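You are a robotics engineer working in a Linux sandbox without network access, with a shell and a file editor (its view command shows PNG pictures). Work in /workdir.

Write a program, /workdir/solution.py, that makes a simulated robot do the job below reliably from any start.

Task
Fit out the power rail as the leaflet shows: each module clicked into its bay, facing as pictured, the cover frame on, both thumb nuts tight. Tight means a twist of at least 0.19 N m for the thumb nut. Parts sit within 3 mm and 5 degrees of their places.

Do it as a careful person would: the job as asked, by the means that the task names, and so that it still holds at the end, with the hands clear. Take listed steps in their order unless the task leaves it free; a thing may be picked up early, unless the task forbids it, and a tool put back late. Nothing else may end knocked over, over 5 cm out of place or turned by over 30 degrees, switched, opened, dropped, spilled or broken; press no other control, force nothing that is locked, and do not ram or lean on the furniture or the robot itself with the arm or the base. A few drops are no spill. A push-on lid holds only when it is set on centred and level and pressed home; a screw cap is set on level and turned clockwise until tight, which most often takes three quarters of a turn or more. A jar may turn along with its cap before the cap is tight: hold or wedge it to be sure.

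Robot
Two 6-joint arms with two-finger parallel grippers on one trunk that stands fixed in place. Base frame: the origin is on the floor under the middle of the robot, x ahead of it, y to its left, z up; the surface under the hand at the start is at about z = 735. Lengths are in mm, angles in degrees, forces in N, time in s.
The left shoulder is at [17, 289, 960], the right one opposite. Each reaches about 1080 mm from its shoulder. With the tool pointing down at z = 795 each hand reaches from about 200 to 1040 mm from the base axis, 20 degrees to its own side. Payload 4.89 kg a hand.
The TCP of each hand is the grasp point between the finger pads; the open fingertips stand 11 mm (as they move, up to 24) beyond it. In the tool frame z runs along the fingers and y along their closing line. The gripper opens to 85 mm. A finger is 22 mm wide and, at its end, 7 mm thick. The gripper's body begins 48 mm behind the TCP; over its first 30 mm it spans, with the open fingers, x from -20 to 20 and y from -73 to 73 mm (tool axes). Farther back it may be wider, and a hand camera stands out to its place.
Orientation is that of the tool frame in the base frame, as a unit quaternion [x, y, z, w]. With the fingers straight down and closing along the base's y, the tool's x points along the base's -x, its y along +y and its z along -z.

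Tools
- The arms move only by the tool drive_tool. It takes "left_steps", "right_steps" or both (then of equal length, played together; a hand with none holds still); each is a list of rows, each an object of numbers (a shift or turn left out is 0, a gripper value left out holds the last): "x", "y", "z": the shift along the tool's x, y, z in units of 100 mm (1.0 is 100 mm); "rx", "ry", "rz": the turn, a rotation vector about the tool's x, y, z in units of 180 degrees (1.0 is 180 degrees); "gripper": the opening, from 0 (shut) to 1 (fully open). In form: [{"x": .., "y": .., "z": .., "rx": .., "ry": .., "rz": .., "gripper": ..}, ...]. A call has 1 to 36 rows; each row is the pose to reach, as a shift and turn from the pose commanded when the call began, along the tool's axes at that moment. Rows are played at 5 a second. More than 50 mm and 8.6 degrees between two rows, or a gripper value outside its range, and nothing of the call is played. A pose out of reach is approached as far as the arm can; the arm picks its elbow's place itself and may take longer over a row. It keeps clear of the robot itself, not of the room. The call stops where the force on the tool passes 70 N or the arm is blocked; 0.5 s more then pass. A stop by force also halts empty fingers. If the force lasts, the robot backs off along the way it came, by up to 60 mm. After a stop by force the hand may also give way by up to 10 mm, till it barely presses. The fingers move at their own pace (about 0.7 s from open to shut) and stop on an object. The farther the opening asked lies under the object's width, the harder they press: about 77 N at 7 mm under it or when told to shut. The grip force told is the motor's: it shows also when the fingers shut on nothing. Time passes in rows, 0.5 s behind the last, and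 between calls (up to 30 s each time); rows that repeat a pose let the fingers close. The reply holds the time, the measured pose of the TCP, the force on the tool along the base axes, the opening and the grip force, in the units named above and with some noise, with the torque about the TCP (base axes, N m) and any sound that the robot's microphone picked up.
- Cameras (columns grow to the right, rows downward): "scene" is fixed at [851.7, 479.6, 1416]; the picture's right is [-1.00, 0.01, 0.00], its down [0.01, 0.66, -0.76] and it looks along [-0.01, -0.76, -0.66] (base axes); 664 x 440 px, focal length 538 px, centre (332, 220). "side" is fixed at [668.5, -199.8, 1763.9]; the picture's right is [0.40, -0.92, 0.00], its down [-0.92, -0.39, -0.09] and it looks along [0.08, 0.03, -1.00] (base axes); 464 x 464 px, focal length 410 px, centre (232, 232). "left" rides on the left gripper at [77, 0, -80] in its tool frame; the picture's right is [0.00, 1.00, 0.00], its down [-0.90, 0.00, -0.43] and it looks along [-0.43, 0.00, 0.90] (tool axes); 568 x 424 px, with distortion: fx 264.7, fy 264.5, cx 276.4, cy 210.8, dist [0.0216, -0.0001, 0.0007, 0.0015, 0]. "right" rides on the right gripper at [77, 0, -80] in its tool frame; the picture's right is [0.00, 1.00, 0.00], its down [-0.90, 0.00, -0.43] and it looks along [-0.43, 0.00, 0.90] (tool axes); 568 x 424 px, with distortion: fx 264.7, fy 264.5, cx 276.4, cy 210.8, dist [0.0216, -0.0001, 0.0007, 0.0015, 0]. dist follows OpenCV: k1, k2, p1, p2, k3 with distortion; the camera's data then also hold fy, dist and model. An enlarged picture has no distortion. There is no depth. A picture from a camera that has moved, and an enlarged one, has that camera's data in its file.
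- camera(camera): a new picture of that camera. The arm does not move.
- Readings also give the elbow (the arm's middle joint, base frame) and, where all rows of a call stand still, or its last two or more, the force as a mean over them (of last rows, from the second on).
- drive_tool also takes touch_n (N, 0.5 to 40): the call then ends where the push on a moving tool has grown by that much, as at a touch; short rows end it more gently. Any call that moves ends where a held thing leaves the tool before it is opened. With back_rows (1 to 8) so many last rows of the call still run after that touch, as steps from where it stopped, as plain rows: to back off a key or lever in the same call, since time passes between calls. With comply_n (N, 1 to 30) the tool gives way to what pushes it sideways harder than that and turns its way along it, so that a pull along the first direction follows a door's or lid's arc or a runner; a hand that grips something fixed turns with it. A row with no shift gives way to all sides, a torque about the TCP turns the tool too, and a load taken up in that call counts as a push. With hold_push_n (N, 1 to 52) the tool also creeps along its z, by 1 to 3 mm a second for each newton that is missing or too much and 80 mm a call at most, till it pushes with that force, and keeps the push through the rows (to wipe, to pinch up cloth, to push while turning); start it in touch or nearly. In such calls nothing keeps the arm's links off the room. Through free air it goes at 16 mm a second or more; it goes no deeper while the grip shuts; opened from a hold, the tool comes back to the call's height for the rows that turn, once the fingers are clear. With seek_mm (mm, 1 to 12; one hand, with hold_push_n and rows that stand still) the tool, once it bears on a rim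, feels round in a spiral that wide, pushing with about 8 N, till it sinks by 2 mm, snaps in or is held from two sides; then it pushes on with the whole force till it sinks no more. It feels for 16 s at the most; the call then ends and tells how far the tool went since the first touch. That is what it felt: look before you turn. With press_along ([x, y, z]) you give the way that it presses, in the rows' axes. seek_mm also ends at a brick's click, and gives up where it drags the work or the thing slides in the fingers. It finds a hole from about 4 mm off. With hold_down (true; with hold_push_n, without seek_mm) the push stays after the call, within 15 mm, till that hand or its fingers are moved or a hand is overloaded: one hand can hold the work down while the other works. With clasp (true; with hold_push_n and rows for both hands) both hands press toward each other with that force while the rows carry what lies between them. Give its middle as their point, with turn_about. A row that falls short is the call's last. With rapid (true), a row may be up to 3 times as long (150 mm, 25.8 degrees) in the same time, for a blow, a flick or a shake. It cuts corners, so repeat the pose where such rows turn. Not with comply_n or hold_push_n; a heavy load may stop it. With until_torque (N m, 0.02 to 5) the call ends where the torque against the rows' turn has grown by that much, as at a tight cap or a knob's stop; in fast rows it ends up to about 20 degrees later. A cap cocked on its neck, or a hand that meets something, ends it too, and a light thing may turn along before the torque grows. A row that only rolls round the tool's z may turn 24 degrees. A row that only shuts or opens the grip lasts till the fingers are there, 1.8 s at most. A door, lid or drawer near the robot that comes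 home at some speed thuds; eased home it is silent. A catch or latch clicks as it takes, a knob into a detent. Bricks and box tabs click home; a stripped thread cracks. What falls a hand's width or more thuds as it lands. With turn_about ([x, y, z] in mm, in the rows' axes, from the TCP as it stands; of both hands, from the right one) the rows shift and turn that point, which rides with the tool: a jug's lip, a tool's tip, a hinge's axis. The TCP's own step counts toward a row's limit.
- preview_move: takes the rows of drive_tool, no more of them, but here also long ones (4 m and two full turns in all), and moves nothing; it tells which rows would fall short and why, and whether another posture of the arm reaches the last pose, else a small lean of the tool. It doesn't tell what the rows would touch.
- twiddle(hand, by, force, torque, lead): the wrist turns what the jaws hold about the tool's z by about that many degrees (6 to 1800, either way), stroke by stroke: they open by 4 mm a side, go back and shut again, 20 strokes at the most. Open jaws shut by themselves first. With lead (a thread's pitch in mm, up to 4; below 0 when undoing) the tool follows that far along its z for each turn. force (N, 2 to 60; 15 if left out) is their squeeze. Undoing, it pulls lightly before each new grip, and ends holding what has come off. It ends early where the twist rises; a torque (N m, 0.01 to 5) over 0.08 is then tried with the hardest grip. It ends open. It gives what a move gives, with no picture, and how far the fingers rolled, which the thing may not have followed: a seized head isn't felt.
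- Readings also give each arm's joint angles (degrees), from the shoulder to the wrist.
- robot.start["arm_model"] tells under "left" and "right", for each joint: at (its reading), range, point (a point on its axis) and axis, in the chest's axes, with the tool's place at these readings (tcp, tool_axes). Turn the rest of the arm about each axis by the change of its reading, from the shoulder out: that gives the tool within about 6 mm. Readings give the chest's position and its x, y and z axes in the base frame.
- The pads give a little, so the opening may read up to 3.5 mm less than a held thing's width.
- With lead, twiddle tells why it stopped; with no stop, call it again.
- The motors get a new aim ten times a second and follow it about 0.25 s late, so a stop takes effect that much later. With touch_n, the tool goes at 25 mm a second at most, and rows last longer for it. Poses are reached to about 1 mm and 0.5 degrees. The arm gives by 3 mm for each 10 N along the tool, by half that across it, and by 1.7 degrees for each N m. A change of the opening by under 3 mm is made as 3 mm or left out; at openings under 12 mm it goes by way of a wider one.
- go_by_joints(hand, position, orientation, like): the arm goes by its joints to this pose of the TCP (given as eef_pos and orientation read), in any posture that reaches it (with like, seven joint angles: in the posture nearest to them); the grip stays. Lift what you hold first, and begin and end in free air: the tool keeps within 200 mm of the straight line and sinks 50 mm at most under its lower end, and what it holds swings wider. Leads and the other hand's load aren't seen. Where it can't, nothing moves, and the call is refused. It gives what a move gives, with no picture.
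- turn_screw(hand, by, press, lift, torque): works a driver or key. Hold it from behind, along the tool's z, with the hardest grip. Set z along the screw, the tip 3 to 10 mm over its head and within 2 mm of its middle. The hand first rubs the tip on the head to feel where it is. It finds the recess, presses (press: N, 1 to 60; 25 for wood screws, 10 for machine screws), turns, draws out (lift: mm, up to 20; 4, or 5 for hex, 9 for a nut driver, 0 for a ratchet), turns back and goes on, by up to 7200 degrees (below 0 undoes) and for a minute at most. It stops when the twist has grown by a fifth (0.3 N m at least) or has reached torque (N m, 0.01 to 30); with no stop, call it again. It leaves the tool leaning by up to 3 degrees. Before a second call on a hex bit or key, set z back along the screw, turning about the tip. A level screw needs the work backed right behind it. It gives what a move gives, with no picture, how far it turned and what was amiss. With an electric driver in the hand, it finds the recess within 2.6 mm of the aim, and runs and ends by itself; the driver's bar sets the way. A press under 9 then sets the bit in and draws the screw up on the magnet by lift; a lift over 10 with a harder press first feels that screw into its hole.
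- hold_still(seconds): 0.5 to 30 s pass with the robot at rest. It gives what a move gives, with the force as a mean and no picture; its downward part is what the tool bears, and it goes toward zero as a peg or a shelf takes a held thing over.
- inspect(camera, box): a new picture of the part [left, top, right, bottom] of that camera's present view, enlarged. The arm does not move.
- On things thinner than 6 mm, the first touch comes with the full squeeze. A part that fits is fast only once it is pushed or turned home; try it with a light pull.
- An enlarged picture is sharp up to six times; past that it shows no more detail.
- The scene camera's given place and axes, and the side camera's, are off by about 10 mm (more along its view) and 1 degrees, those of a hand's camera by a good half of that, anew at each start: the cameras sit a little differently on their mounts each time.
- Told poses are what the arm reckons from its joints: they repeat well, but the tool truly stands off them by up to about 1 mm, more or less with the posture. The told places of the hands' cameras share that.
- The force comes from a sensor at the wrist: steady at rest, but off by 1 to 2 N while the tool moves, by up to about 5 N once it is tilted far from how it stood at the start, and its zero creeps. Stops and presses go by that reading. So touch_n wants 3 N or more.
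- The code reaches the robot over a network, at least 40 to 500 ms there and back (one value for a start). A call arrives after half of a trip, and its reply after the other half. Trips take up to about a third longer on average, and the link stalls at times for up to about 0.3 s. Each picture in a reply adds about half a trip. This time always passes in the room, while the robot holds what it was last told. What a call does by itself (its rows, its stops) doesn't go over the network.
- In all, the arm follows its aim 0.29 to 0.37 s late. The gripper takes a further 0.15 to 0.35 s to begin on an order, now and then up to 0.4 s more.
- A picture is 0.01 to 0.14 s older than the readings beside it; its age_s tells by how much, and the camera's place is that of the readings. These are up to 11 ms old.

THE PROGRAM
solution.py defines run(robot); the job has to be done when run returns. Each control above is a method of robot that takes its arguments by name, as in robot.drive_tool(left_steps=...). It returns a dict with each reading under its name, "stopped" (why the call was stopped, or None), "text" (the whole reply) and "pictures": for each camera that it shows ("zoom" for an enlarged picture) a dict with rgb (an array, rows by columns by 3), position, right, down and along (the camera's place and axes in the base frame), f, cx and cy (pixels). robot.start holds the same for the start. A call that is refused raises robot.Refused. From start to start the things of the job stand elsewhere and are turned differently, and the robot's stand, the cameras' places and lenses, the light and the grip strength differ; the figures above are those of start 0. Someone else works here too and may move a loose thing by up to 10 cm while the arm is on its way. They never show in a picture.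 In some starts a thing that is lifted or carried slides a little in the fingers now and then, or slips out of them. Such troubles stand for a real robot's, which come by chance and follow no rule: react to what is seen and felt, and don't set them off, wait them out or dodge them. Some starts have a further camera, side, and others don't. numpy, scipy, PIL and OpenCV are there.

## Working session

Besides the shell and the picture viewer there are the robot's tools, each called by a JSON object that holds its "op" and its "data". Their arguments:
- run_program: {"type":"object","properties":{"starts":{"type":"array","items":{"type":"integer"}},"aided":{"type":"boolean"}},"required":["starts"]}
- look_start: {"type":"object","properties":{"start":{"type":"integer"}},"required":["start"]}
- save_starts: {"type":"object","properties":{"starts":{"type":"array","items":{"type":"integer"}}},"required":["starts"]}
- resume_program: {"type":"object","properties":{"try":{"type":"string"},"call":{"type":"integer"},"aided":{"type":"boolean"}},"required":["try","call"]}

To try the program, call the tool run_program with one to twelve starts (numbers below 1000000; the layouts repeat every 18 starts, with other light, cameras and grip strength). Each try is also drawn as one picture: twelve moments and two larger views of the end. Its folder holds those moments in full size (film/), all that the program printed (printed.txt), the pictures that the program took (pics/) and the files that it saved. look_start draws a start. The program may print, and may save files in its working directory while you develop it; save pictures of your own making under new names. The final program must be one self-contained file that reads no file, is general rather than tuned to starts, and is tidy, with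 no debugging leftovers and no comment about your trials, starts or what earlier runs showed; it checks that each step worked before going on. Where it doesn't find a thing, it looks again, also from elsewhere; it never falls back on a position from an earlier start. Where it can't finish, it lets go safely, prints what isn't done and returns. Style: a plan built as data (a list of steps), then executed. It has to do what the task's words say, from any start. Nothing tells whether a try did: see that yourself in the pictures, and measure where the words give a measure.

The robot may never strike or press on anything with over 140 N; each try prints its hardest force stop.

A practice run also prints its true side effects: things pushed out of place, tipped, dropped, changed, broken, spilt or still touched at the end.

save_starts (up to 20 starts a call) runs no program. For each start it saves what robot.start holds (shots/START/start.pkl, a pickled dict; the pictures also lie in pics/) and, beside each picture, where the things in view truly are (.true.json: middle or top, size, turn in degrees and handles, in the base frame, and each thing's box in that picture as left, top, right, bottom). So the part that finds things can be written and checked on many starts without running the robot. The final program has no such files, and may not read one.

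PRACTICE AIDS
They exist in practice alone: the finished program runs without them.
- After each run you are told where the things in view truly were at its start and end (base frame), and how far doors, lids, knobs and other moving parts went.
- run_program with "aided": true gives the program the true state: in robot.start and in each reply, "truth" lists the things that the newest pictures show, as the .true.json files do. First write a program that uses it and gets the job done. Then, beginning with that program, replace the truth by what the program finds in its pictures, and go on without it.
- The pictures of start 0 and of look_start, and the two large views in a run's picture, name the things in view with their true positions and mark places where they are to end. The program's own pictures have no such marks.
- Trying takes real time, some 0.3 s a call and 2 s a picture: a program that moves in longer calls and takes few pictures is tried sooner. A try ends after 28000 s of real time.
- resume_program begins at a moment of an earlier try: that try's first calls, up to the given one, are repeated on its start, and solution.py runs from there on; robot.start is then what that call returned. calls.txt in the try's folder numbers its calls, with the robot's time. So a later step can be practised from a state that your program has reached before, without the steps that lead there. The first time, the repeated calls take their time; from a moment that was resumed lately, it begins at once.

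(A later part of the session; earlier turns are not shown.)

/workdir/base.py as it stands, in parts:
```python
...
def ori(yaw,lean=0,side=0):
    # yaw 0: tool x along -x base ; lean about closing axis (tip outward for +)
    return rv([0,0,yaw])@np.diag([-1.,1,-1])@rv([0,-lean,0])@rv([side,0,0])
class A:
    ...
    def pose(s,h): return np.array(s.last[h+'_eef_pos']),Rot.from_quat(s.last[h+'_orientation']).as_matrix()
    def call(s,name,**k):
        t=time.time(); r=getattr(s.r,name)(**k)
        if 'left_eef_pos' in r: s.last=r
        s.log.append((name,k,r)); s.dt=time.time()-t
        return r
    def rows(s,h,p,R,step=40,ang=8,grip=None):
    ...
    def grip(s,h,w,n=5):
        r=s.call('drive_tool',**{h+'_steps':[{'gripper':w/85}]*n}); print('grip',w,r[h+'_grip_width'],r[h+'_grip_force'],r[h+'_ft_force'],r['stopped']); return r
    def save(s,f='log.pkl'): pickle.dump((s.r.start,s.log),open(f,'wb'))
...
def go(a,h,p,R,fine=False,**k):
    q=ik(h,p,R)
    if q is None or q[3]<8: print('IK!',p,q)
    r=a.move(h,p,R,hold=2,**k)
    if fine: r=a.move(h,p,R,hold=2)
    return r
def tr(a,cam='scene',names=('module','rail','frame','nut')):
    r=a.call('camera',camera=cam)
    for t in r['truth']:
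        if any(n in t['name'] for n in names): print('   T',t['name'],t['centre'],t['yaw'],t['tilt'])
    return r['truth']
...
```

{"op": "run_program", "data": {"starts": [4,1], "aided": true}}

```text
start 4: the program ran to its end; ended at 135 s after 36 calls; force stops 0; side effects: none; picture: runs/006_start4/film.png
truly, at the start (base frame, mm): power rail middle [923.0, -265.0, 772.0], turned -90.0 degrees; cover frame middle [1033.0, -265.0, 750.0], turned -90.0 degrees; red switch module middle [831.0, -253.0, 762.0], turned 11.0 degrees; white outlet module middle [796.0, -30.0, 762.0], turned 35.0 degrees; white outlet module middle [928.0, -562.0, 754.0], turned -127.0 degrees; blue charger module middle [668.0, -200.0, 754.0], turned -97.0 degrees; yellow network module middle [737.0, -236.0, 760.0], turned 129.0 degrees; green video module middle [990.0, -30.0, 762.0], turned -29.0 degrees; thumb nut middle [673.0, -141.0, 743.0], turned 72.0 degrees; thumb nut middle [724.0, -479.0, 743.0], turned -78.0 degrees; red porch middle [788.0, 62.0, 761.0], turned -90.0 degrees; mast middle [783.0, 133.0, 768.0], turned 0.0 degrees; site sign middle [818.0, 195.0, 762.0], turned -90.0 degrees; model tree middle [818.0, 265.0, 769.0], turned -90.0 degrees; white roof middle [856.0, 133.0, 748.0], turned -90.0 degrees; green roof middle [866.0, 52.0, 748.0], turned -90.0 degrees
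truly, at the end (base frame, mm): power rail middle [923.0, -265.0, 772.0], turned -90.0 degrees; cover frame middle [923.0, -265.0, 782.0], turned -90.0 degrees; red switch module middle [831.0, -253.0, 762.0], turned 11.0 degrees; white outlet module middle [796.0, -30.0, 762.0], turned 35.0 degrees; white outlet module middle [928.0, -562.0, 754.0], turned -127.0 degrees; blue charger module middle [668.0, -200.0, 754.0], turned -97.0 degrees; yellow network module middle [737.0, -236.0, 760.0], turned 129.0 degrees; green video module middle [990.0, -30.0, 762.0], turned -29.0 degrees; thumb nut middle [923.0, -425.0, 800.0], turned 165.0 degrees; thumb nut middle [724.0, -479.0, 743.0], turned -78.0 degrees; beige work board middle [918.0, -265.0, 739.0], turned -90.0 degrees; power rail leaflet middle [1189.0, -265.0, 868.0], turned -90.0 degrees; model tree middle [818.0, 265.0, 769.0], turned -90.0 degrees; model tree middle [818.0, 320.0, 769.0], turned -90.0 degrees; site sign middle [818.0, 195.0, 762.0], turned -90.0 degrees; mast middle [783.0, 133.0, 768.0], turned 0.0 degrees
] [-9.3, 61.0, 0.0, 42.6, 103.5, 90.0, -9.2]
move right [ 923. -425.  832.] err [0.4 0.1 0.1] 0.16 F [0.1, -0.2, -0.3] w 24.9 stop None t 41.2 real 4.3 [] [-9.2, 61.1, 0.0, 42.3, 103.3, 90.0, -9.2]
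move right [ 923. -425.  805.] err [-0.1  0.  16.6] 0.16 F [0.1, -0.5, 0.4] w 24.9 stop stopped in row 1 (right hand): the force on the tool changed by as much as was asked; the commanded pose now lies on the row's line, as far along as the tool got t 42.9 real 5.4 [] [-9.2, 61.5, 0.0, 43.1, 104.5, 90.1, -9.2]
   T thumb nut [923.0, -425.0, 803.0] 164.0 0
   T thumb nut [724.0, -479.0, 743.0] -78.0 0
['time_s: 72.4', 'right_eef_pos: [923.2, -425.1, 821.2]', 'right_orientation: [-0.004, 1.0, 0.003, 0.003]', 'right_ft_force: [0.1, 0.1, 0.0]', 'right_mean force: [0.14, -0.1, 0.08]', 'right_moment: [-0.01, 0.04, -0.01]', 'right_grip_width: 37.7', 'right_grip_force: 0.0', 'right_joint angles: [-9.4, 61.3, 0.0, 43.7, 105.2, 89.6, -9.9]', 'right_elbow: [428.9, -474.0, 1164.1]', 'fingers rolled: 360.0', 'strokes: 4'] 104.59553408622742
   T power rail [923.0, -265.0, 772.0] -90.0 0
   T thumb nut [923.0, -425.0, 802.0] 165.0 0
   T thumb nut [724.0, -479.0, 743.0] -78.0 0
   T power rail leaflet [1189.0, -265.0, 868.0] -90.0 0
['time_s: 102.7', 'right_eef_pos: [922.9, -425.3, 821.1]', 'right_orientation: [-0.004, 1.0, 0.007, 0.005]', 'right_ft_force: [0.2, -0.2, 0.0]', 'right_mean force: [0.21, -0.02, 0.08]', 'right_moment: [0.04, 0.04, 0.02]', 'right_grip_width: 37.7', 'right_grip_force: 0.1', 'right_joint angles: [-9.5, 61.1, 0.0, 44.2, 105.7, 89.2, -10.0]', 'right_elbow: [428.1, -475.0, 1165.9]', 'fingers rolled: 360.0', 'strokes: 4'] 103.33687734603882
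   T power rail [923.0, -265.0, 772.0] -90.0 0
   T thumb nut [923.0, -425.0, 801.0] 165.0 0
   T thumb nut [724.0, -479.0, 743.0] -78.0 0
   T power rail leaflet [1189.0, -265.0, 868.0] -90.0 0
['time_s: 134.4', 'right_eef_pos: [923.3, -425.0, 820.6]', 'right_orientation: [-0.003, 1.0, 0.005, 0.006]', 'right_ft_force: [0.2, -0.3, -0.2]', 'right_mean force: [0.44, -0.24, -0.03]', 'right_moment: [0.05, 0.04, 0.01]', 'right_grip_width: 37.7', 'right_grip_force: 0.0', 'right_joint angles: [-9.5, 61.0, 0.0, 44.4, 106.1, 89.2, -9.9]', 'right_elbow: [428.1, -474.1, 1166.0]', 'fingers rolled: 360.0', 'strokes: 4'] 128.13431549072266
   T power rail [923.0, -265.0, 772.0] -90.0 0
   T thumb nut [923.0, -425.0, 800.0] 165.0 0
   T thumb nut [724.0, -479.0, 743.0] -78.0 0
   T power rail leaflet [1189.0, -265.0, 868.0] -90.0 0

start 1: the program ran to its end; ended at 134 s after 36 calls; force stops 0; side effects: none; picture: runs/006_start1/film.png
truly, at the start (base frame, mm): power rail middle [923.0, -215.0, 772.0], turned -90.0 degrees; cover frame middle [1033.0, -215.0, 750.0], turned -90.0 degrees; red switch module middle [816.0, -72.0, 762.0], turned -90.0 degrees; white outlet module middle [847.0, 18.0, 762.0], turned -107.0 degrees; white outlet module middle [769.0, -492.0, 759.0], turned -164.0 degrees; blue charger module middle [930.0, -545.0, 754.0], turned -160.0 degrees; yellow network module middle [817.0, -199.0, 762.0], turned -25.0 degrees; green video module middle [736.0, -319.0, 760.0], turned 144.0 degrees; thumb nut middle [791.0, 1.0, 751.0], turned 87.0 degrees; thumb nut middle [1014.0, -471.0, 751.0], turned 131.0 degrees; red porch middle [788.0, 112.0, 761.0], turned -90.0 degrees; mast middle [783.0, 183.0, 768.0], turned 0.0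 degrees; site sign middle [818.0, 245.0, 762.0], turned -90.0 degrees; green roof middle [866.0, 102.0, 748.0], turned -90.0 degrees; white roof middle [856.0, 183.0, 748.0], turned -90.0 degrees; model tree middle [818.0, 315.0, 769.0], turned -90.0 degrees
truly, at the end (base frame, mm): power rail middle [923.0, -215.0, 772.0], turned -90.0 degrees; cover frame middle [923.0, -215.0, 782.0], turned -90.0 degrees; red switch module middle [816.0, -72.0, 762.0], turned -90.0 degrees; white outlet module middle [847.0, 18.0, 762.0], turned -107.0 degrees; white outlet module middle [768.0, -493.0, 759.0], turned -165.0 degrees; blue charger module middle [930.0, -545.0, 754.0], turned -160.0 degrees; yellow network module middle [817.0, -199.0, 762.0], turned -25.0 degrees; green video module middle [736.0, -319.0, 760.0], turned 144.0 degrees; thumb nut middle [923.0, -375.0, 800.0], turned 86.0 degrees; thumb nut middle [1014.0, -471.0, 751.0], turned 131.0 degrees; beige work board middle [918.0, -215.0, 739.0], turned -90.0 degrees; power rail leaflet middle [1189.0, -215.0, 868.0], turned -90.0 degrees; mast middle [783.0, 183.0, 768.0], turned 0.0 degrees; site sign middle [818.0, 245.0, 762.0], turned -90.0 degrees; model tree middle [818.0, 315.0, 769.0], turned -90.0 degrees; red porch middle [788.0, 112.0, 761.0], turned -90.0 degrees
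.0, 0.0, 42.6, 103.8, 89.8, -6.0]
move right [ 923. -375.  832.] err [ 0.4 -0.5  0.7] 0.34 F [-0.2, -0.2, -0.4] w 25.6 stop None t 39.7 real 4.3 [] [-6.0, 61.4, 0.0, 41.5, 102.7, 90.0, -6.0]
move right [ 923. -375.  805.] err [ 0.2  0.2 16.6] 0.2 F [0.2, -0.3, 0.9] w 25.6 stop stopped in row 1 (right hand): the force on the tool changed by as much as was asked; the commanded pose now lies on the row's line, as far along as the tool got t 41.4 real 6.1 [] [-6.0, 61.8, 0.0, 42.6, 104.3, 89.9, -6.0]
   T thumb nut [923.0, -375.0, 803.0] 86.0 0
   T thumb nut [1014.0, -471.0, 751.0] 131.0 0
['time_s: 71.7', 'right_eef_pos: [922.5, -374.8, 821.0]', 'right_orientation: [-0.006, 1.0, -0.001, 0.002]', 'right_ft_force: [-0.6, -0.3, 0.9]', 'right_mean force: [-0.44, -0.26, 0.57]', 'right_moment: [0.03, -0.09, -0.01]', 'right_grip_width: 38.0', 'right_grip_force: 0.1', 'right_joint angles: [-5.9, 61.5, 0.0, 43.2, 105.0, 90.1, -6.6]', 'right_elbow: [431.9, -451.0, 1163.0]', 'fingers rolled: 360.0', 'strokes: 4'] 98.83206701278687
   T power rail [923.0, -215.0, 772.0] -90.0 0
   T thumb nut [923.0, -375.0, 802.0] 87.0 0
   T thumb nut [1014.0, -471.0, 751.0] 131.0 0
   T power rail leaflet [1189.0, -215.0, 868.0] -90.0 0
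['time_s: 102.7', 'right_eef_pos: [922.4, -374.8, 820.1]', 'right_orientation: [-0.007, 1.0, -0.004, 0.003]', 'right_ft_force: [-0.4, -0.3, 0.4]', 'right_mean force: [-0.36, -0.16, 0.13]', 'right_moment: [0.04, -0.06, -0.02]', 'right_grip_width: 38.0', 'right_grip_force: 0.1', 'right_joint angles: [-5.8, 61.4, 0.0, 43.7, 105.6, 90.3, -6.6]', 'right_elbow: [431.8, -451.0, 1163.9]', 'fingers rolled: 360.0', 'strokes: 4'] 113.41617727279663
   T power rail [923.0, -215.0, 772.0] -90.0 0
   T thumb nut [923.0, -375.0, 801.0] 87.0 0
   T thumb nut [1014.0, -471.0, 751.0] 131.0 0
   T power rail leaflet [1189.0, -215.0, 868.0] -90.0 0
['time_s: 133.6', 'right_eef_pos: [923.1, -374.4, 818.9]', 'right_orientation: [-0.008, 1.0, -0.01, 0.006]', 'right_ft_force: [-0.1, -0.3, 0.2]', 'right_mean force: [-0.18, -0.64, 0.39]', 'right_moment: [0.04, -0.03, 0.0]', 'right_grip_width: 38.0', 'right_grip_force: 0.0', 'right_joint angles: [-5.6, 61.3, 0.0, 44.1, 106.3, 91.0, -6.6]', 'right_elbow: [432.1, -449.8, 1164.0]', 'fingers rolled: 360.0', 'strokes: 4'] 132.69246649742126
   T power rail [923.0, -215.0, 772.0] -90.0 0
   T thumb nut [923.0, -375.0, 800.0] 86.0 0
   T thumb nut [1014.0, -471.0, 751.0] 131.0 0
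   T power rail leaflet [1189.0, -215.0, 868.0] -90.0 0
```

```bash
cd /workdir; for d in $(ls -d runs/* | tail -2); do ls -l --time-style=full-iso $d/printed.txt; cut -c1-900 $d/printed.txt | grep -v "leaflet" | sed 's/\[\] \[.*//'; done
```

```text
-rw-r--r-- 1 agent agent 5360 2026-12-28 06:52:12.925766615 +0000 runs/006_start1/printed.txt
move left [ 560  250 1000] err [-0.1  0.   0.1] 0.16 F [0.8, -0.7, 0.3] w 85.2 stop None t 1.8 real 4.2 
move right [1001.5 -374.7  835.8] err [-0.5 -0.3  0.2] 0.1 F [-1.4, 0.2, 0.0] w 48.4 stop None t 5.6 real 8.8 
move right [1027.8 -374.7  770.9] err [ 0.5  0.  -0.1] 0.01 F [-0.9, 0.7, 0.0] w 48.4 stop None t 7.2 real 4.5 
move right [1027.8 -374.7  770.9] err [ 0.5 -0.2 -0.2] 0.01 F [-1.1, 0.1, 0.2] w 48.4 stop None t 8.6 real 3.1 
grip 0 32.8 69.5 [-1.0, 0.4, 0.2] None
move right [1027.8 -374.7  836.9] err [-0.6 -0.2 -0.1] 0.25 F [-1.1, 0.3, -1.0] w 32.8 stop None t 13.1 real 8.2 
   T cover frame [1032.0, -215.0, 815.0] -90.0 0
[-1.1, 0.3, -1.0] [-0.22, -0.15, -0.05]
move right [ 917.8 -374.7  836.9] err [-0.1  0.3 -0.1] 0.22 F [-1.1, 0.4, -0.8] w 32.8 stop None t 15.0 real 7.3 
move right [ 917.8 -374.7  836.9] err [-0.1  0.3 -0.4] 0.22 F [-0.7, 0.0, -1.1] w 32.8 stop None t 16.4 real 4.9 
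   T cover frame [923.0, -215.0, 816.0] -90.0 0
move right [ 917.8 -374.7  800.9] err [0.5 0.1 2. ] 0.19 F [-1.0, -0.6, 2.7] w 32.8 stop None t 18.8 real 11.0 
   T power rail [923.0, -215.0, 772.0] -90.0 0
   T cover frame [923.0, -215.0, 782.0] -90.0 0
grip 48 48.0 0.1 [-1.2, 0.0, 0.2] None
move right [ 917.8 -374.7  870.9] err [-0.6 -0.4  0.5] 0.19 F [-1.5, 0.6, 0.0] w 48.0 stop None t 22.7 real 3.8 
   T power rail [923.0, -215.0, 772.0] -90.0 0
   T cover frame [923.0, -215.0, 782.0] -90.0 0
move right [791.   1. 831.] err [-1.3 -0.6 -1.8] 0.36 F [-0.1, -0.4, 0.3] w 42.0 stop None t 26.1 real 7.3 
move right [791.   1. 770.] err [-0.5 -0.1  0.6] 0.28 F [-0.1, -0.1, 0.4] w 42.0 stop None t 27.8 real 3.8 
move right [791.   1. 770.] err [ 0.5  0.2 -0.4] 0.28 F [-0.2, -0.4, 0.1] w 42.0 stop None t 29.2 real 3.1 
grip 0 25.6 70.3 [-0.1, -0.2, 0.3] None
move right [791.   1. 860.] err [ 0.   0.  -0.4] 0.49 F [-0.1, -0.1, -0.5] w 25.6 stop None t 33.6 real 7.0 
move right [ 923. -375.  850.] err [-1.3 -0.3 -0.9] 0.36 F [-0.3, 0.1, -0.3] w 25.6 stop None t 36.8 real 10.3 
move right [ 923. -375.  832.] err [ 0.   0.5 -0.4] 0.32 F [-0.3, -0.5, -0.2] w 25.6 stop None t 38.3 real 4.9 
move right [ 923. -375.  832.] err [ 0.4 -0.5  0.7] 0.34 F [-0.2, -0.2, -0.4] w 25.6 stop None t 39.7 real 4.3 
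move right [ 923. -375.  805.] err [ 0.2  0.2 16.6] 0.2 F [0.2, -0.3, 0.9] w 25.6 stop stopped in row 1 (right hand): the force on the tool changed by as much as was asked; the commanded pose now lies on the row's line, as far along as the tool got t 41.4 real 6.1 
   T thumb nut [923.0, -375.0, 803.0] 86.0 0
   T thumb nut [1014.0, -471.0, 751.0] 131.0 0
['time_s: 71.7', 'right_eef_pos: [922.5, -374.8, 821.0]', 'right_orientation: [-0.006, 1.0, -0.001, 0.002]', 'right_ft_force: [-0.6, -0.3, 0.9]', 'right_mean force: [-0.44, -0.26, 0.57]', 'right_moment: [0.03, -0.09, -0.01]', 'right_grip_width: 38.0', 'right_grip_force: 0.1', 'right_joint angles: [-5.9, 61.5, 0.0, 43.2, 105.0, 90.1, -6.6]', 'right_elbow: [431.9, -451.0, 1163.0]', 'fingers rolled: 360.0', 'strokes: 4'] 98.83206701278687
   T power rail [923.0, -215.0, 772.0] -90.0 0
   T thumb nut [923.0, -375.0, 802.0] 87.0 0
   T thumb nut [1014.0, -471.0, 751.0] 131.0 0
['time_s: 102.7', 'right_eef_pos: [922.4, -374.8, 820.1]', 'right_orientation: [-0.007, 1.0, -0.004, 0.003]', 'right_ft_force: [-0.4, -0.3, 0.4]', 'right_mean force: [-0.36, -0.16, 0.13]', 'right_moment: [0.04, -0.06, -0.02]', 'right_grip_width: 38.0', 'right_grip_force: 0.1', 'right_joint angles: [-5.8, 61.4, 0.0, 43.7, 105.6, 90.3, -6.6]', 'right_elbow: [431.8, -451.0, 1163.9]', 'fingers rolled: 360.0', 'strokes: 4'] 113.41617727279663
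   T power rail [923.0, -215.0, 772.0] -90.0 0
   T thumb nut [923.0, -375.0, 801.0] 87.0 0
   T thumb nut [1014.0, -471.0, 751.0] 131.0 0
['time_s: 133.6', 'right_eef_pos: [923.1, -374.4, 818.9]', 'right_orientation: [-0.008, 1.0, -0.01, 0.006]', 'right_ft_force: [-0.1, -0.3, 0.2]', 'right_mean force: [-0.18, -0.64, 0.39]', 'right_moment: [0.04, -0.03, 0.0]', 'right_grip_width: 38.0', 'right_grip_force: 0.0', 'right_joint angles: [-5.6, 61.3, 0.0, 44.1, 106.3, 91.0, -6.6]', 'right_elbow: [432.1, -449.8, 1164.0]', 'fingers rolled: 360.0', 'strokes: 4'] 132.69246649742126
   T power rail [923.0, -215.0, 772.0] -90.0 0
   T thumb nut [923.0, -375.0, 800.0] 86.0 0
   T thumb nut [1014.0, -471.0, 751.0] 131.0 0
-rw-r--r-- 1 agent agent 5359 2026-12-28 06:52:04.273766250 +0000 runs/006_start4/printed.txt
move left [ 560  250 1000] err [0.3 0.  0. ] 0.23 F [-0.1, -0.5, 0.0] w 85.3 stop None t 1.7 real 4.1 
move right [1001.5 -424.7  835.8] err [-0.8 -0.6 -0.8] 0.19 F [0.1, 0.1, -0.9] w 48.4 stop None t 5.9 real 9.0 
move right [1027.8 -424.7  770.9] err [0.7 0.3 0.2] 0.19 F [-0.1, -0.6, -0.3] w 48.4 stop None t 7.4 real 4.1 
move right [1027.8 -424.7  770.9] err [ 0.  -0.6  0.3] 0.35 F [0.0, 0.0, -0.3] w 48.4 stop None t 8.8 real 3.0 
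grip 0 32.8 68.8 [-1.2, 0.6, 0.9] None
move right [1027.8 -424.7  836.9] err [ 0.   0.3 -0.4] 0.31 F [0.7, -0.1, -1.9] w 32.8 stop None t 13.1 real 8.4 
   T cover frame [1033.0, -265.0, 816.0] -90.0 1
[0.7, -0.1, -1.9] [-0.1, 0.05, 0.04]
move right [ 917.8 -424.7  836.9] err [-0.4 -0.9 -0.6] 0.01 F [0.3, -0.1, -1.4] w 32.8 stop None t 15.1 real 7.6 
move right [ 917.8 -424.7  836.9] err [ 0.6 -0.1  0.1] 0.01 F [0.4, -0.2, -1.8] w 32.8 stop None t 16.4 real 4.6 
   T cover frame [923.0, -265.0, 816.0] -90.0 0
move right [ 917.8 -424.7  800.9] err [0.4 0.3 2.3] 0.22 F [1.2, -0.3, 2.5] w 32.8 stop None t 18.8 real 10.1 
   T power rail [923.0, -265.0, 772.0] -90.0 0
   T cover frame [923.0, -265.0, 782.0] -90.0 0
grip 48 48.1 0.0 [0.5, -0.3, -0.6] None
move right [ 917.8 -424.7  870.9] err [-0.7 -0.1 -2.6] 0.15 F [0.4, 0.2, -1.1] w 48.1 stop None t 23.3 real 4.0 
   T power rail [923.0, -265.0, 772.0] -90.0 0
   T cover frame [923.0, -265.0, 782.0] -90.0 0
move right [ 673. -141.  823.] err [-1.  -0.5  2.3] 0.54 F [0.0, -0.2, 0.0] w 42.0 stop None t 27.1 real 8.1 
move right [ 673. -141.  762.] err [-0.3 -0.4 -0.1] 0.23 F [0.4, -0.1, 0.1] w 42.0 stop None t 28.9 real 3.9 
move right [ 673. -141.  762.] err [ 0.2  0.3 -0.1] 0.23 F [0.5, -0.5, 0.0] w 42.0 stop None t 30.3 real 2.8 
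grip 0 24.9 68.9 [0.4, -0.7, 0.2] None
move right [ 673. -141.  860.] err [-0.5 -0.6  0. ] 0.23 F [0.4, -0.3, -0.7] w 24.9 stop None t 34.7 real 7.3 
move right [ 923. -425.  850.] err [ 0.3  0.3 -0.4] 0.16 F [-0.1, -0.8, -0.6] w 24.9 stop None t 38.2 real 13.7 
move right [ 923. -425.  832.] err [-0.1 -0.6  0.2] 0.16 F [0.5, -0.1, -0.5] w 24.9 stop None t 39.8 real 4.8 
move right [ 923. -425.  832.] err [0.4 0.1 0.1] 0.16 F [0.1, -0.2, -0.3] w 24.9 stop None t 41.2 real 4.3 
move right [ 923. -425.  805.] err [-0.1  0.  16.6] 0.16 F [0.1, -0.5, 0.4] w 24.9 stop stopped in row 1 (right hand): the force on the tool changed by as much as was asked; the commanded pose now lies on the row's line, as far along as the tool got t 42.9 real 5.4 
   T thumb nut [923.0, -425.0, 803.0] 164.0 0
   T thumb nut [724.0, -479.0, 743.0] -78.0 0
['time_s: 72.4', 'right_eef_pos: [923.2, -425.1, 821.2]', 'right_orientation: [-0.004, 1.0, 0.003, 0.003]', 'right_ft_force: [0.1, 0.1, 0.0]', 'right_mean force: [0.14, -0.1, 0.08]', 'right_moment: [-0.01, 0.04, -0.01]', 'right_grip_width: 37.7', 'right_grip_force: 0.0', 'right_joint angles: [-9.4, 61.3, 0.0, 43.7, 105.2, 89.6, -9.9]', 'right_elbow: [428.9, -474.0, 1164.1]', 'fingers rolled: 360.0', 'strokes: 4'] 104.59553408622742
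   T power rail [923.0, -265.0, 772.0] -90.0 0
   T thumb nut [923.0, -425.0, 802.0] 165.0 0
   T thumb nut [724.0, -479.0, 743.0] -78.0 0
['time_s: 102.7', 'right_eef_pos: [922.9, -425.3, 821.1]', 'right_orientation: [-0.004, 1.0, 0.007, 0.005]', 'right_ft_force: [0.2, -0.2, 0.0]', 'right_mean force: [0.21, -0.02, 0.08]', 'right_moment: [0.04, 0.04, 0.02]', 'right_grip_width: 37.7', 'right_grip_force: 0.1', 'right_joint angles: [-9.5, 61.1, 0.0, 44.2, 105.7, 89.2, -10.0]', 'right_elbow: [428.1, -475.0, 1165.9]', 'fingers rolled: 360.0', 'strokes: 4'] 103.33687734603882
   T power rail [923.0, -265.0, 772.0] -90.0 0
   T thumb nut [923.0, -425.0, 801.0] 165.0 0
   T thumb nut [724.0, -479.0, 743.0] -78.0 0
['time_s: 134.4', 'right_eef_pos: [923.3, -425.0, 820.6]', 'right_orientation: [-0.003, 1.0, 0.005, 0.006]', 'right_ft_force: [0.2, -0.3, -0.2]', 'right_mean force: [0.44, -0.24, -0.03]', 'right_moment: [0.05, 0.04, 0.01]', 'right_grip_width: 37.7', 'right_grip_force: 0.0', 'right_joint angles: [-9.5, 61.0, 0.0, 44.4, 106.1, 89.2, -9.9]', 'right_elbow: [428.1, -474.1, 1166.0]', 'fingers rolled: 360.0', 'strokes: 4'] 128.13431549072266
   T power rail [923.0, -265.0, 772.0] -90.0 0
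   T thumb nut [923.0, -425.0, 800.0] 165.0 0
   T thumb nut [724.0, -479.0, 743.0] -78.0 0
```

```bash
cd /workdir; tail -3 runs/006_start4/calls.txt; cat > t5.py <<'E'
def run(robot):
    a=A(robot); h='right'
    def show(tag,r): print(tag,r['time_s'],r[h+'_eef_pos'],'F',r[h+'_ft_force'],'M',r[h+'_moment'],'w',r[h+'_grip_width'],r[h+'_grip_force'],'q7',r[h+'_joint angles'][-1],r['stopped'],r.get('heard'),round(a.dt,1))
    def roll(deg,step=24,lead=0,pre=[],post=[],**k):
        n=int(np.ceil(abs(deg)/step)); rows=pre+[dict(rz=deg*(i+1)/n/180,z=lead*deg*(i+1)/n/360/100) for i in range(n)]
        rows+=[dict(rows[-1],**p) for p in post]
        r=a.call('drive_tool',right_steps=rows,**k); show('roll',r); return r
    if 'right_eef_pos' not in a.last: a.call('hold_still',seconds=.5)
    go(a,h,[923,-425,819],ori(0),grip=36)
    roll(-150,post=[dict(gripper=23.5/85)])
    for i in range(2):
        roll(320,lead=1,until_torque=0.12); tr(a,'right',names=('nut','power rail'))
        roll(-320,pre=[dict(gripper=36/85)],post=[dict(gripper=23.5/85)])
    r=roll(320,lead=1,until_torque=0.12); tr(a,'right',names=('nut','power rail'))
    if not r['stopped']:
        roll(-320,pre=[dict(gripper=36/85)],post=[dict(gripper=23.5/85)])
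        r=roll(320,lead=1,step=12,until_torque=0.12); tr(a,'right',names=('nut','power rail'))
    roll(-90,pre=[dict(gripper=36/85)],post=[dict(gripper=0)])
    for i in range(14):
        r=roll(5,post=[{}])
        if abs(r[h+'_moment'][2])>0.33: break
    tr(a,'right',names=('nut','power rail'))
    r=a.call('twiddle',hand=h,by=90,force=15,torque=0.3,lead=1); print([l for l in r['text'].split('\n') if not l.startswith(('left','chest'))],a.dt); tr(a,'right',names=('nut','power rail'))
    go(a,h,[923,-425,860],a.pose(h)[1]); go(a,h,[923,-265,850],ori(-90),grip=85); go(a,h,[923,-265,777],ori(-90)); a.grip(h,0); go(a,h,[923,-265,797],ori(-90)); print(a.call('hold_still',seconds=1)['text']); tr(a,names=('power rail',))
    a.save()
E
cat base.py t5.py > solution.py
```

```text
34 102.8 s camera
35 134.4 s twiddle
36 134.5 s camera
```

{"op": "resume_program", "data": {"try": "006_start4", "call": 35, "aided": true}}

```text
start 4: the program ran to its end; ended at 206 s after 27 calls; force stops 0; side effects: rail base is still touched; rail cover is still touched; picture: runs/007_start4/film.png
truly, at the start (base frame, mm): power rail middle [923.0, -265.0, 772.0], turned -90.0 degrees; cover frame middle [1033.0, -265.0, 750.0], turned -90.0 degrees; red switch module middle [831.0, -253.0, 762.0], turned 11.0 degrees; white outlet module middle [796.0, -30.0, 762.0], turned 35.0 degrees; white outlet module middle [928.0, -562.0, 754.0], turned -127.0 degrees; blue charger module middle [668.0, -200.0, 754.0], turned -97.0 degrees; yellow network module middle [737.0, -236.0, 760.0], turned 129.0 degrees; green video module middle [990.0, -30.0, 762.0], turned -29.0 degrees; thumb nut middle [673.0, -141.0, 743.0], turned 72.0 degrees; thumb nut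 middle [724.0, -479.0, 743.0], turned -78.0 degrees; red porch middle [788.0, 62.0, 761.0], turned -90.0 degrees; mast middle [783.0, 133.0, 768.0], turned 0.0 degrees; site sign middle [818.0, 195.0, 762.0], turned -90.0 degrees; model tree middle [818.0, 265.0, 769.0], turned -90.0 degrees; white roof middle [856.0, 133.0, 748.0], turned -90.0 degrees; green roof middle [866.0, 52.0, 748.0], turned -90.0 degrees
truly, at the end (base frame, mm): power rail middle [924.0, -266.0, 792.0], turned -90.0 degrees; cover frame middle [924.0, -266.0, 802.0], turned -90.0 degrees; red switch module middle [831.0, -253.0, 762.0], turned 11.0 degrees; white outlet module middle [796.0, -30.0, 762.0], turned 35.0 degrees; white outlet module middle [928.0, -562.0, 754.0], turned -127.0 degrees; blue charger module middle [668.0, -200.0, 754.0], turned -97.0 degrees; yellow network module middle [736.0, -236.0, 760.0], turned 128.0 degrees; green video module middle [990.0, -30.0, 762.0], turned -29.0 degrees; thumb nut middle [924.0, -426.0, 817.0], turned 136.0 degrees; thumb nut middle [724.0, -479.0, 743.0], turned -78.0 degrees; beige work board middle [918.0, -265.0, 739.0], turned -90.0 degrees; power rail leaflet middle [1189.0, -265.0, 868.0], turned -90.0 degrees; green roof middle [866.0, 52.0, 748.0], turned -90.0 degrees; orange bridge storey middle [1003.0, 50.0, 753.0], turned 0.0 degrees; model tree middle [818.0, 265.0, 769.0], turned -90.0 degrees; model tree middle [818.0, 320.0, 769.0], turned -90.0 degrees
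[1.1, -0.4, 0.0] M [-0.08, 0.11, 0.38] w 24.4 69.1 q7 -84.2 None None 5.6
   T power rail [923.0, -265.0, 772.0] -90.0 0
   T thumb nut [923.0, -425.0, 797.0] 150.0 0
   T thumb nut [724.0, -479.0, 743.0] -78.0 0
   T power rail leaflet [1189.0, -265.0, 868.0] -90.0 0
['time_s: 190.2', 'right_eef_pos: [923.0, -425.1, 814.3]', 'right_orientation: [-0.516, 0.857, -0.001, 0.0]', 'right_ft_force: [0.6, 0.1, 0.1]', 'right_mean force: [0.61, 0.05, 0.1]', 'right_moment: [-0.01, 0.1, 0.02]', 'right_grip_width: 37.1', 'right_grip_force: 0.0', 'right_joint angles: [-9.2, 61.9, 0.0, 43.5, 105.4, 90.1, -71.4]', 'right_elbow: [431.0, -473.1, 1159.9]', 'fingers rolled: 8.0', 'strokes: 2', 'stopped: the twist at the wrist rose to the torque asked for'] 41.74245095252991
   T power rail [923.0, -265.0, 772.0] -90.0 0
   T thumb nut [923.0, -425.0, 797.0] 136.0 0
   T thumb nut [724.0, -479.0, 743.0] -78.0 0
   T power rail leaflet [1189.0, -265.0, 868.0] -90.0 0
move right [ 923 -425  860] err [-0.2  0.  -0.1] 0.0 F [-0.2, 0.2, -0.4] w 37.1 stop None t 192.1 real 2.6 [] [-9.2, 59.8, 0.0, 40.8, 100.6, 90.1, -71.4]
move right [ 923 -265  850] err [-0.2 -0.1  0.2] 0.35 F [0.1, 0.0, -0.1] w 85.3 stop None t 197.2 real 7.1 [] [1.4, 63.3, 0.0, 35.3, 98.4, 90.2, 91.3]
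move right [ 923 -265  777] err [ 0.4  0.8 -0.1] 0.24 F [0.3, 0.0, 0.2] w 85.3 stop None t 198.8 real 2.2 [] [1.4, 66.6, 0.0, 39.7, 106.5, 89.8, 91.3]
grip 0 58.0 68.0 [0.9, -0.2, 1.3] None
move right [ 923 -265  797] err [ 1.3 -0.8  0.2] 0.33 F [0.6, -0.1, -20.2] w 58.0 stop None t 203.6 real 8.3 [] [1.3, 65.5, 0.0, 38.8, 104.4, 89.7, 91.1]
time_s: 205.2
left_eef_pos: [560.5, 249.5, 999.9]
left_orientation: [0.0, 1.0, 0.0, 0.0]
left_ft_force: [-0.3, -0.3, -0.3]
left_mean force: [-0.18, -0.31, -0.28]
left_moment: [0.06, -0.03, -0.01]
left_grip_width: 85.3
left_grip_force: 0.2
left_joint angles: [4.1, 6.1, 0.0, 104.9, 111.0, 90.0, 4.1]
left_elbow: [104.0, 410.0, 1383.1]
right_eef_pos: [924.3, -265.8, 797.1]
right_orientation: [0.707, 0.708, 0.002, -0.002]
right_ft_force: [0.3, -0.2, -20.1]
right_mean force: [0.42, -0.15, -20.28]
right_moment: [0.11, 0.06, 0.01]
right_grip_width: 58.0
right_grip_force: 68.1
right_joint angles: [1.3, 65.5, 0.0, 38.8, 104.4, 89.7, 91.1]
right_elbow: [446.2, -404.0, 1136.1]
chest position: [0.5, -0.1, 959.9]
chest axes: [[1.0, 0.0, -0.0006], [0.0, 1.0, 0.0002], [0.0006, -0.0002, 1.0]]
   T power rail [924.0, -266.0, 792.0] -90.0 0
   T power rail leaflet [1189.0, -265.0, 868.0] -90.0 0
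```

```bash
cd /workdir; for d in $(ls -d runs/* | tail -1); do cut -c1-900 $d/printed.txt | grep -v "leaflet\|^left" | sed 's/\[\] \[.*//'; done
```

```text
move right [ 923 -425  819] err [ 0.4  0.1 -0.1] 0.5 F [0.2, 0.2, 0.3] w 37.7 stop None t 135.7 real 2.9 
roll 138.9 [923.4, -425.0, 818.8] F [0.1, 0.2, 0.3] M [0.04, 0.04, 0.02] w 24.9 5.5 q7 -159.5 None None 8.4
roll 142.5 [923.3, -425.1, 817.9] F [-0.3, 0.1, 0.1] M [0.0, 0.01, 0.02] w 24.9 17.9 q7 160.6 None None 22.3
   T power rail [923.0, -265.0, 772.0] -90.0 0
   T thumb nut [923.0, -425.0, 799.0] -155.0 0
   T thumb nut [724.0, -479.0, 743.0] -78.0 0
roll 148.5 [923.0, -425.0, 818.2] F [0.4, 0.1, -0.1] M [0.0, 0.09, 0.01] w 25.5 18.9 q7 -159.3 None None 16.1
roll 152.5 [923.0, -425.0, 817.5] F [0.2, 0.5, 0.2] M [-0.04, 0.11, 0.03] w 25.5 18.6 q7 160.8 None None 16.2
   T power rail [923.0, -265.0, 772.0] -90.0 0
   T thumb nut [923.0, -425.0, 798.0] -115.0 0
   T thumb nut [724.0, -479.0, 743.0] -78.0 0
roll 157.9 [923.1, -424.7, 817.3] F [0.5, -0.1, -0.1] M [-0.02, 0.1, 0.01] w 25.5 18.3 q7 -159.4 None None 13.0
roll 161.5 [922.9, -425.0, 816.5] F [-0.5, 0.2, -0.2] M [0.03, 0.0, 0.04] w 25.2 17.5 q7 160.9 None None 19.1
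   T power rail [923.0, -265.0, 772.0] -90.0 0
   T thumb nut [923.0, -425.0, 797.0] -74.0 0
   T thumb nut [724.0, -479.0, 743.0] -78.0 0
roll 166.7 [923.0, -424.9, 816.1] F [1.3, 0.3, 0.1] M [-0.02, 0.1, 0.02] w 24.9 5.8 q7 -159.3 None None 11.2
roll 170.5 [923.7, -425.1, 814.8] F [1.4, 0.1, 0.2] M [-0.01, 0.1, -0.18] w 24.9 14.0 q7 -7.9 stopped in row 14 (right hand): the torque grew by the amount asked; the commanded pose is now the measured one None 21.5
   T power rail [923.0, -265.0, 772.0] -90.0 0
   T thumb nut [923.0, -425.0, 797.0] 162.0 0
   T thumb nut [724.0, -479.0, 743.0] -78.0 0
roll 174.1 [923.4, -425.2, 815.0] F [-0.1, 0.1, 0.3] M [0.2, 0.07, 0.0] w 24.9 68.6 q7 -98.4 None None 13.0
roll 175.3 [923.4, -425.2, 814.9] F [-0.2, -0.3, 0.6] M [0.12, 0.01, 0.22] w 24.9 68.5 q7 -93.7 None None 7.0
roll 176.4 [923.4, -425.2, 814.9] F [-0.5, 0.1, -0.1] M [0.1, 0.02, 0.3] w 24.9 69.0 q7 -88.9 None None 6.4
roll 177.6 [923.4, -425.2, 814.8] F [1.1, -0.4, 0.0] M [-0.08, 0.11, 0.38] w 24.4 69.1 q7 -84.2 None None 5.6
   T power rail [923.0, -265.0, 772.0] -90.0 0
   T thumb nut [923.0, -425.0, 797.0] 150.0 0
   T thumb nut [724.0, -479.0, 743.0] -78.0 0
['time_s: 190.2', 'right_eef_pos: [923.0, -425.1, 814.3]', 'right_orientation: [-0.516, 0.857, -0.001, 0.0]', 'right_ft_force: [0.6, 0.1, 0.1]', 'right_mean force: [0.61, 0.05, 0.1]', 'right_moment: [-0.01, 0.1, 0.02]', 'right_grip_width: 37.1', 'right_grip_force: 0.0', 'right_joint angles: [-9.2, 61.9, 0.0, 43.5, 105.4, 90.1, -71.4]', 'right_elbow: [431.0, -473.1, 1159.9]', 'fingers rolled: 8.0', 'strokes: 2', 'stopped: the twist at the wrist rose to the torque asked for'] 41.74245095252991
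   T power rail [923.0, -265.0, 772.0] -90.0 0
   T thumb nut [923.0, -425.0, 797.0] 136.0 0
   T thumb nut [724.0, -479.0, 743.0] -78.0 0
move right [ 923 -425  860] err [-0.2  0.  -0.1] 0.0 F [-0.2, 0.2, -0.4] w 37.1 stop None t 192.1 real 2.6 
move right [ 923 -265  850] err [-0.2 -0.1  0.2] 0.35 F [0.1, 0.0, -0.1] w 85.3 stop None t 197.2 real 7.1 
move right [ 923 -265  777] err [ 0.4  0.8 -0.1] 0.24 F [0.3, 0.0, 0.2] w 85.3 stop None t 198.8 real 2.2 
grip 0 58.0 68.0 [0.9, -0.2, 1.3] None
move right [ 923 -265  797] err [ 1.3 -0.8  0.2] 0.33 F [0.6, -0.1, -20.2] w 58.0 stop None t 203.6 real 8.3 
time_s: 205.2
right_eef_pos: [924.3, -265.8, 797.1]
right_orientation: [0.707, 0.708, 0.002, -0.002]
right_ft_force: [0.3, -0.2, -20.1]
right_mean force: [0.42, -0.15, -20.28]
right_moment: [0.11, 0.06, 0.01]
right_grip_width: 58.0
right_grip_force: 68.1
right_joint angles: [1.3, 65.5, 0.0, 38.8, 104.4, 89.7, 91.1]
right_elbow: [446.2, -404.0, 1136.1]
chest position: [0.5, -0.1, 959.9]
chest axes: [[1.0, 0.0, -0.0006], [0.0, 1.0, 0.0002], [0.0006, -0.0002, 1.0]]
   T power rail [924.0, -266.0, 792.0] -90.0 0
```

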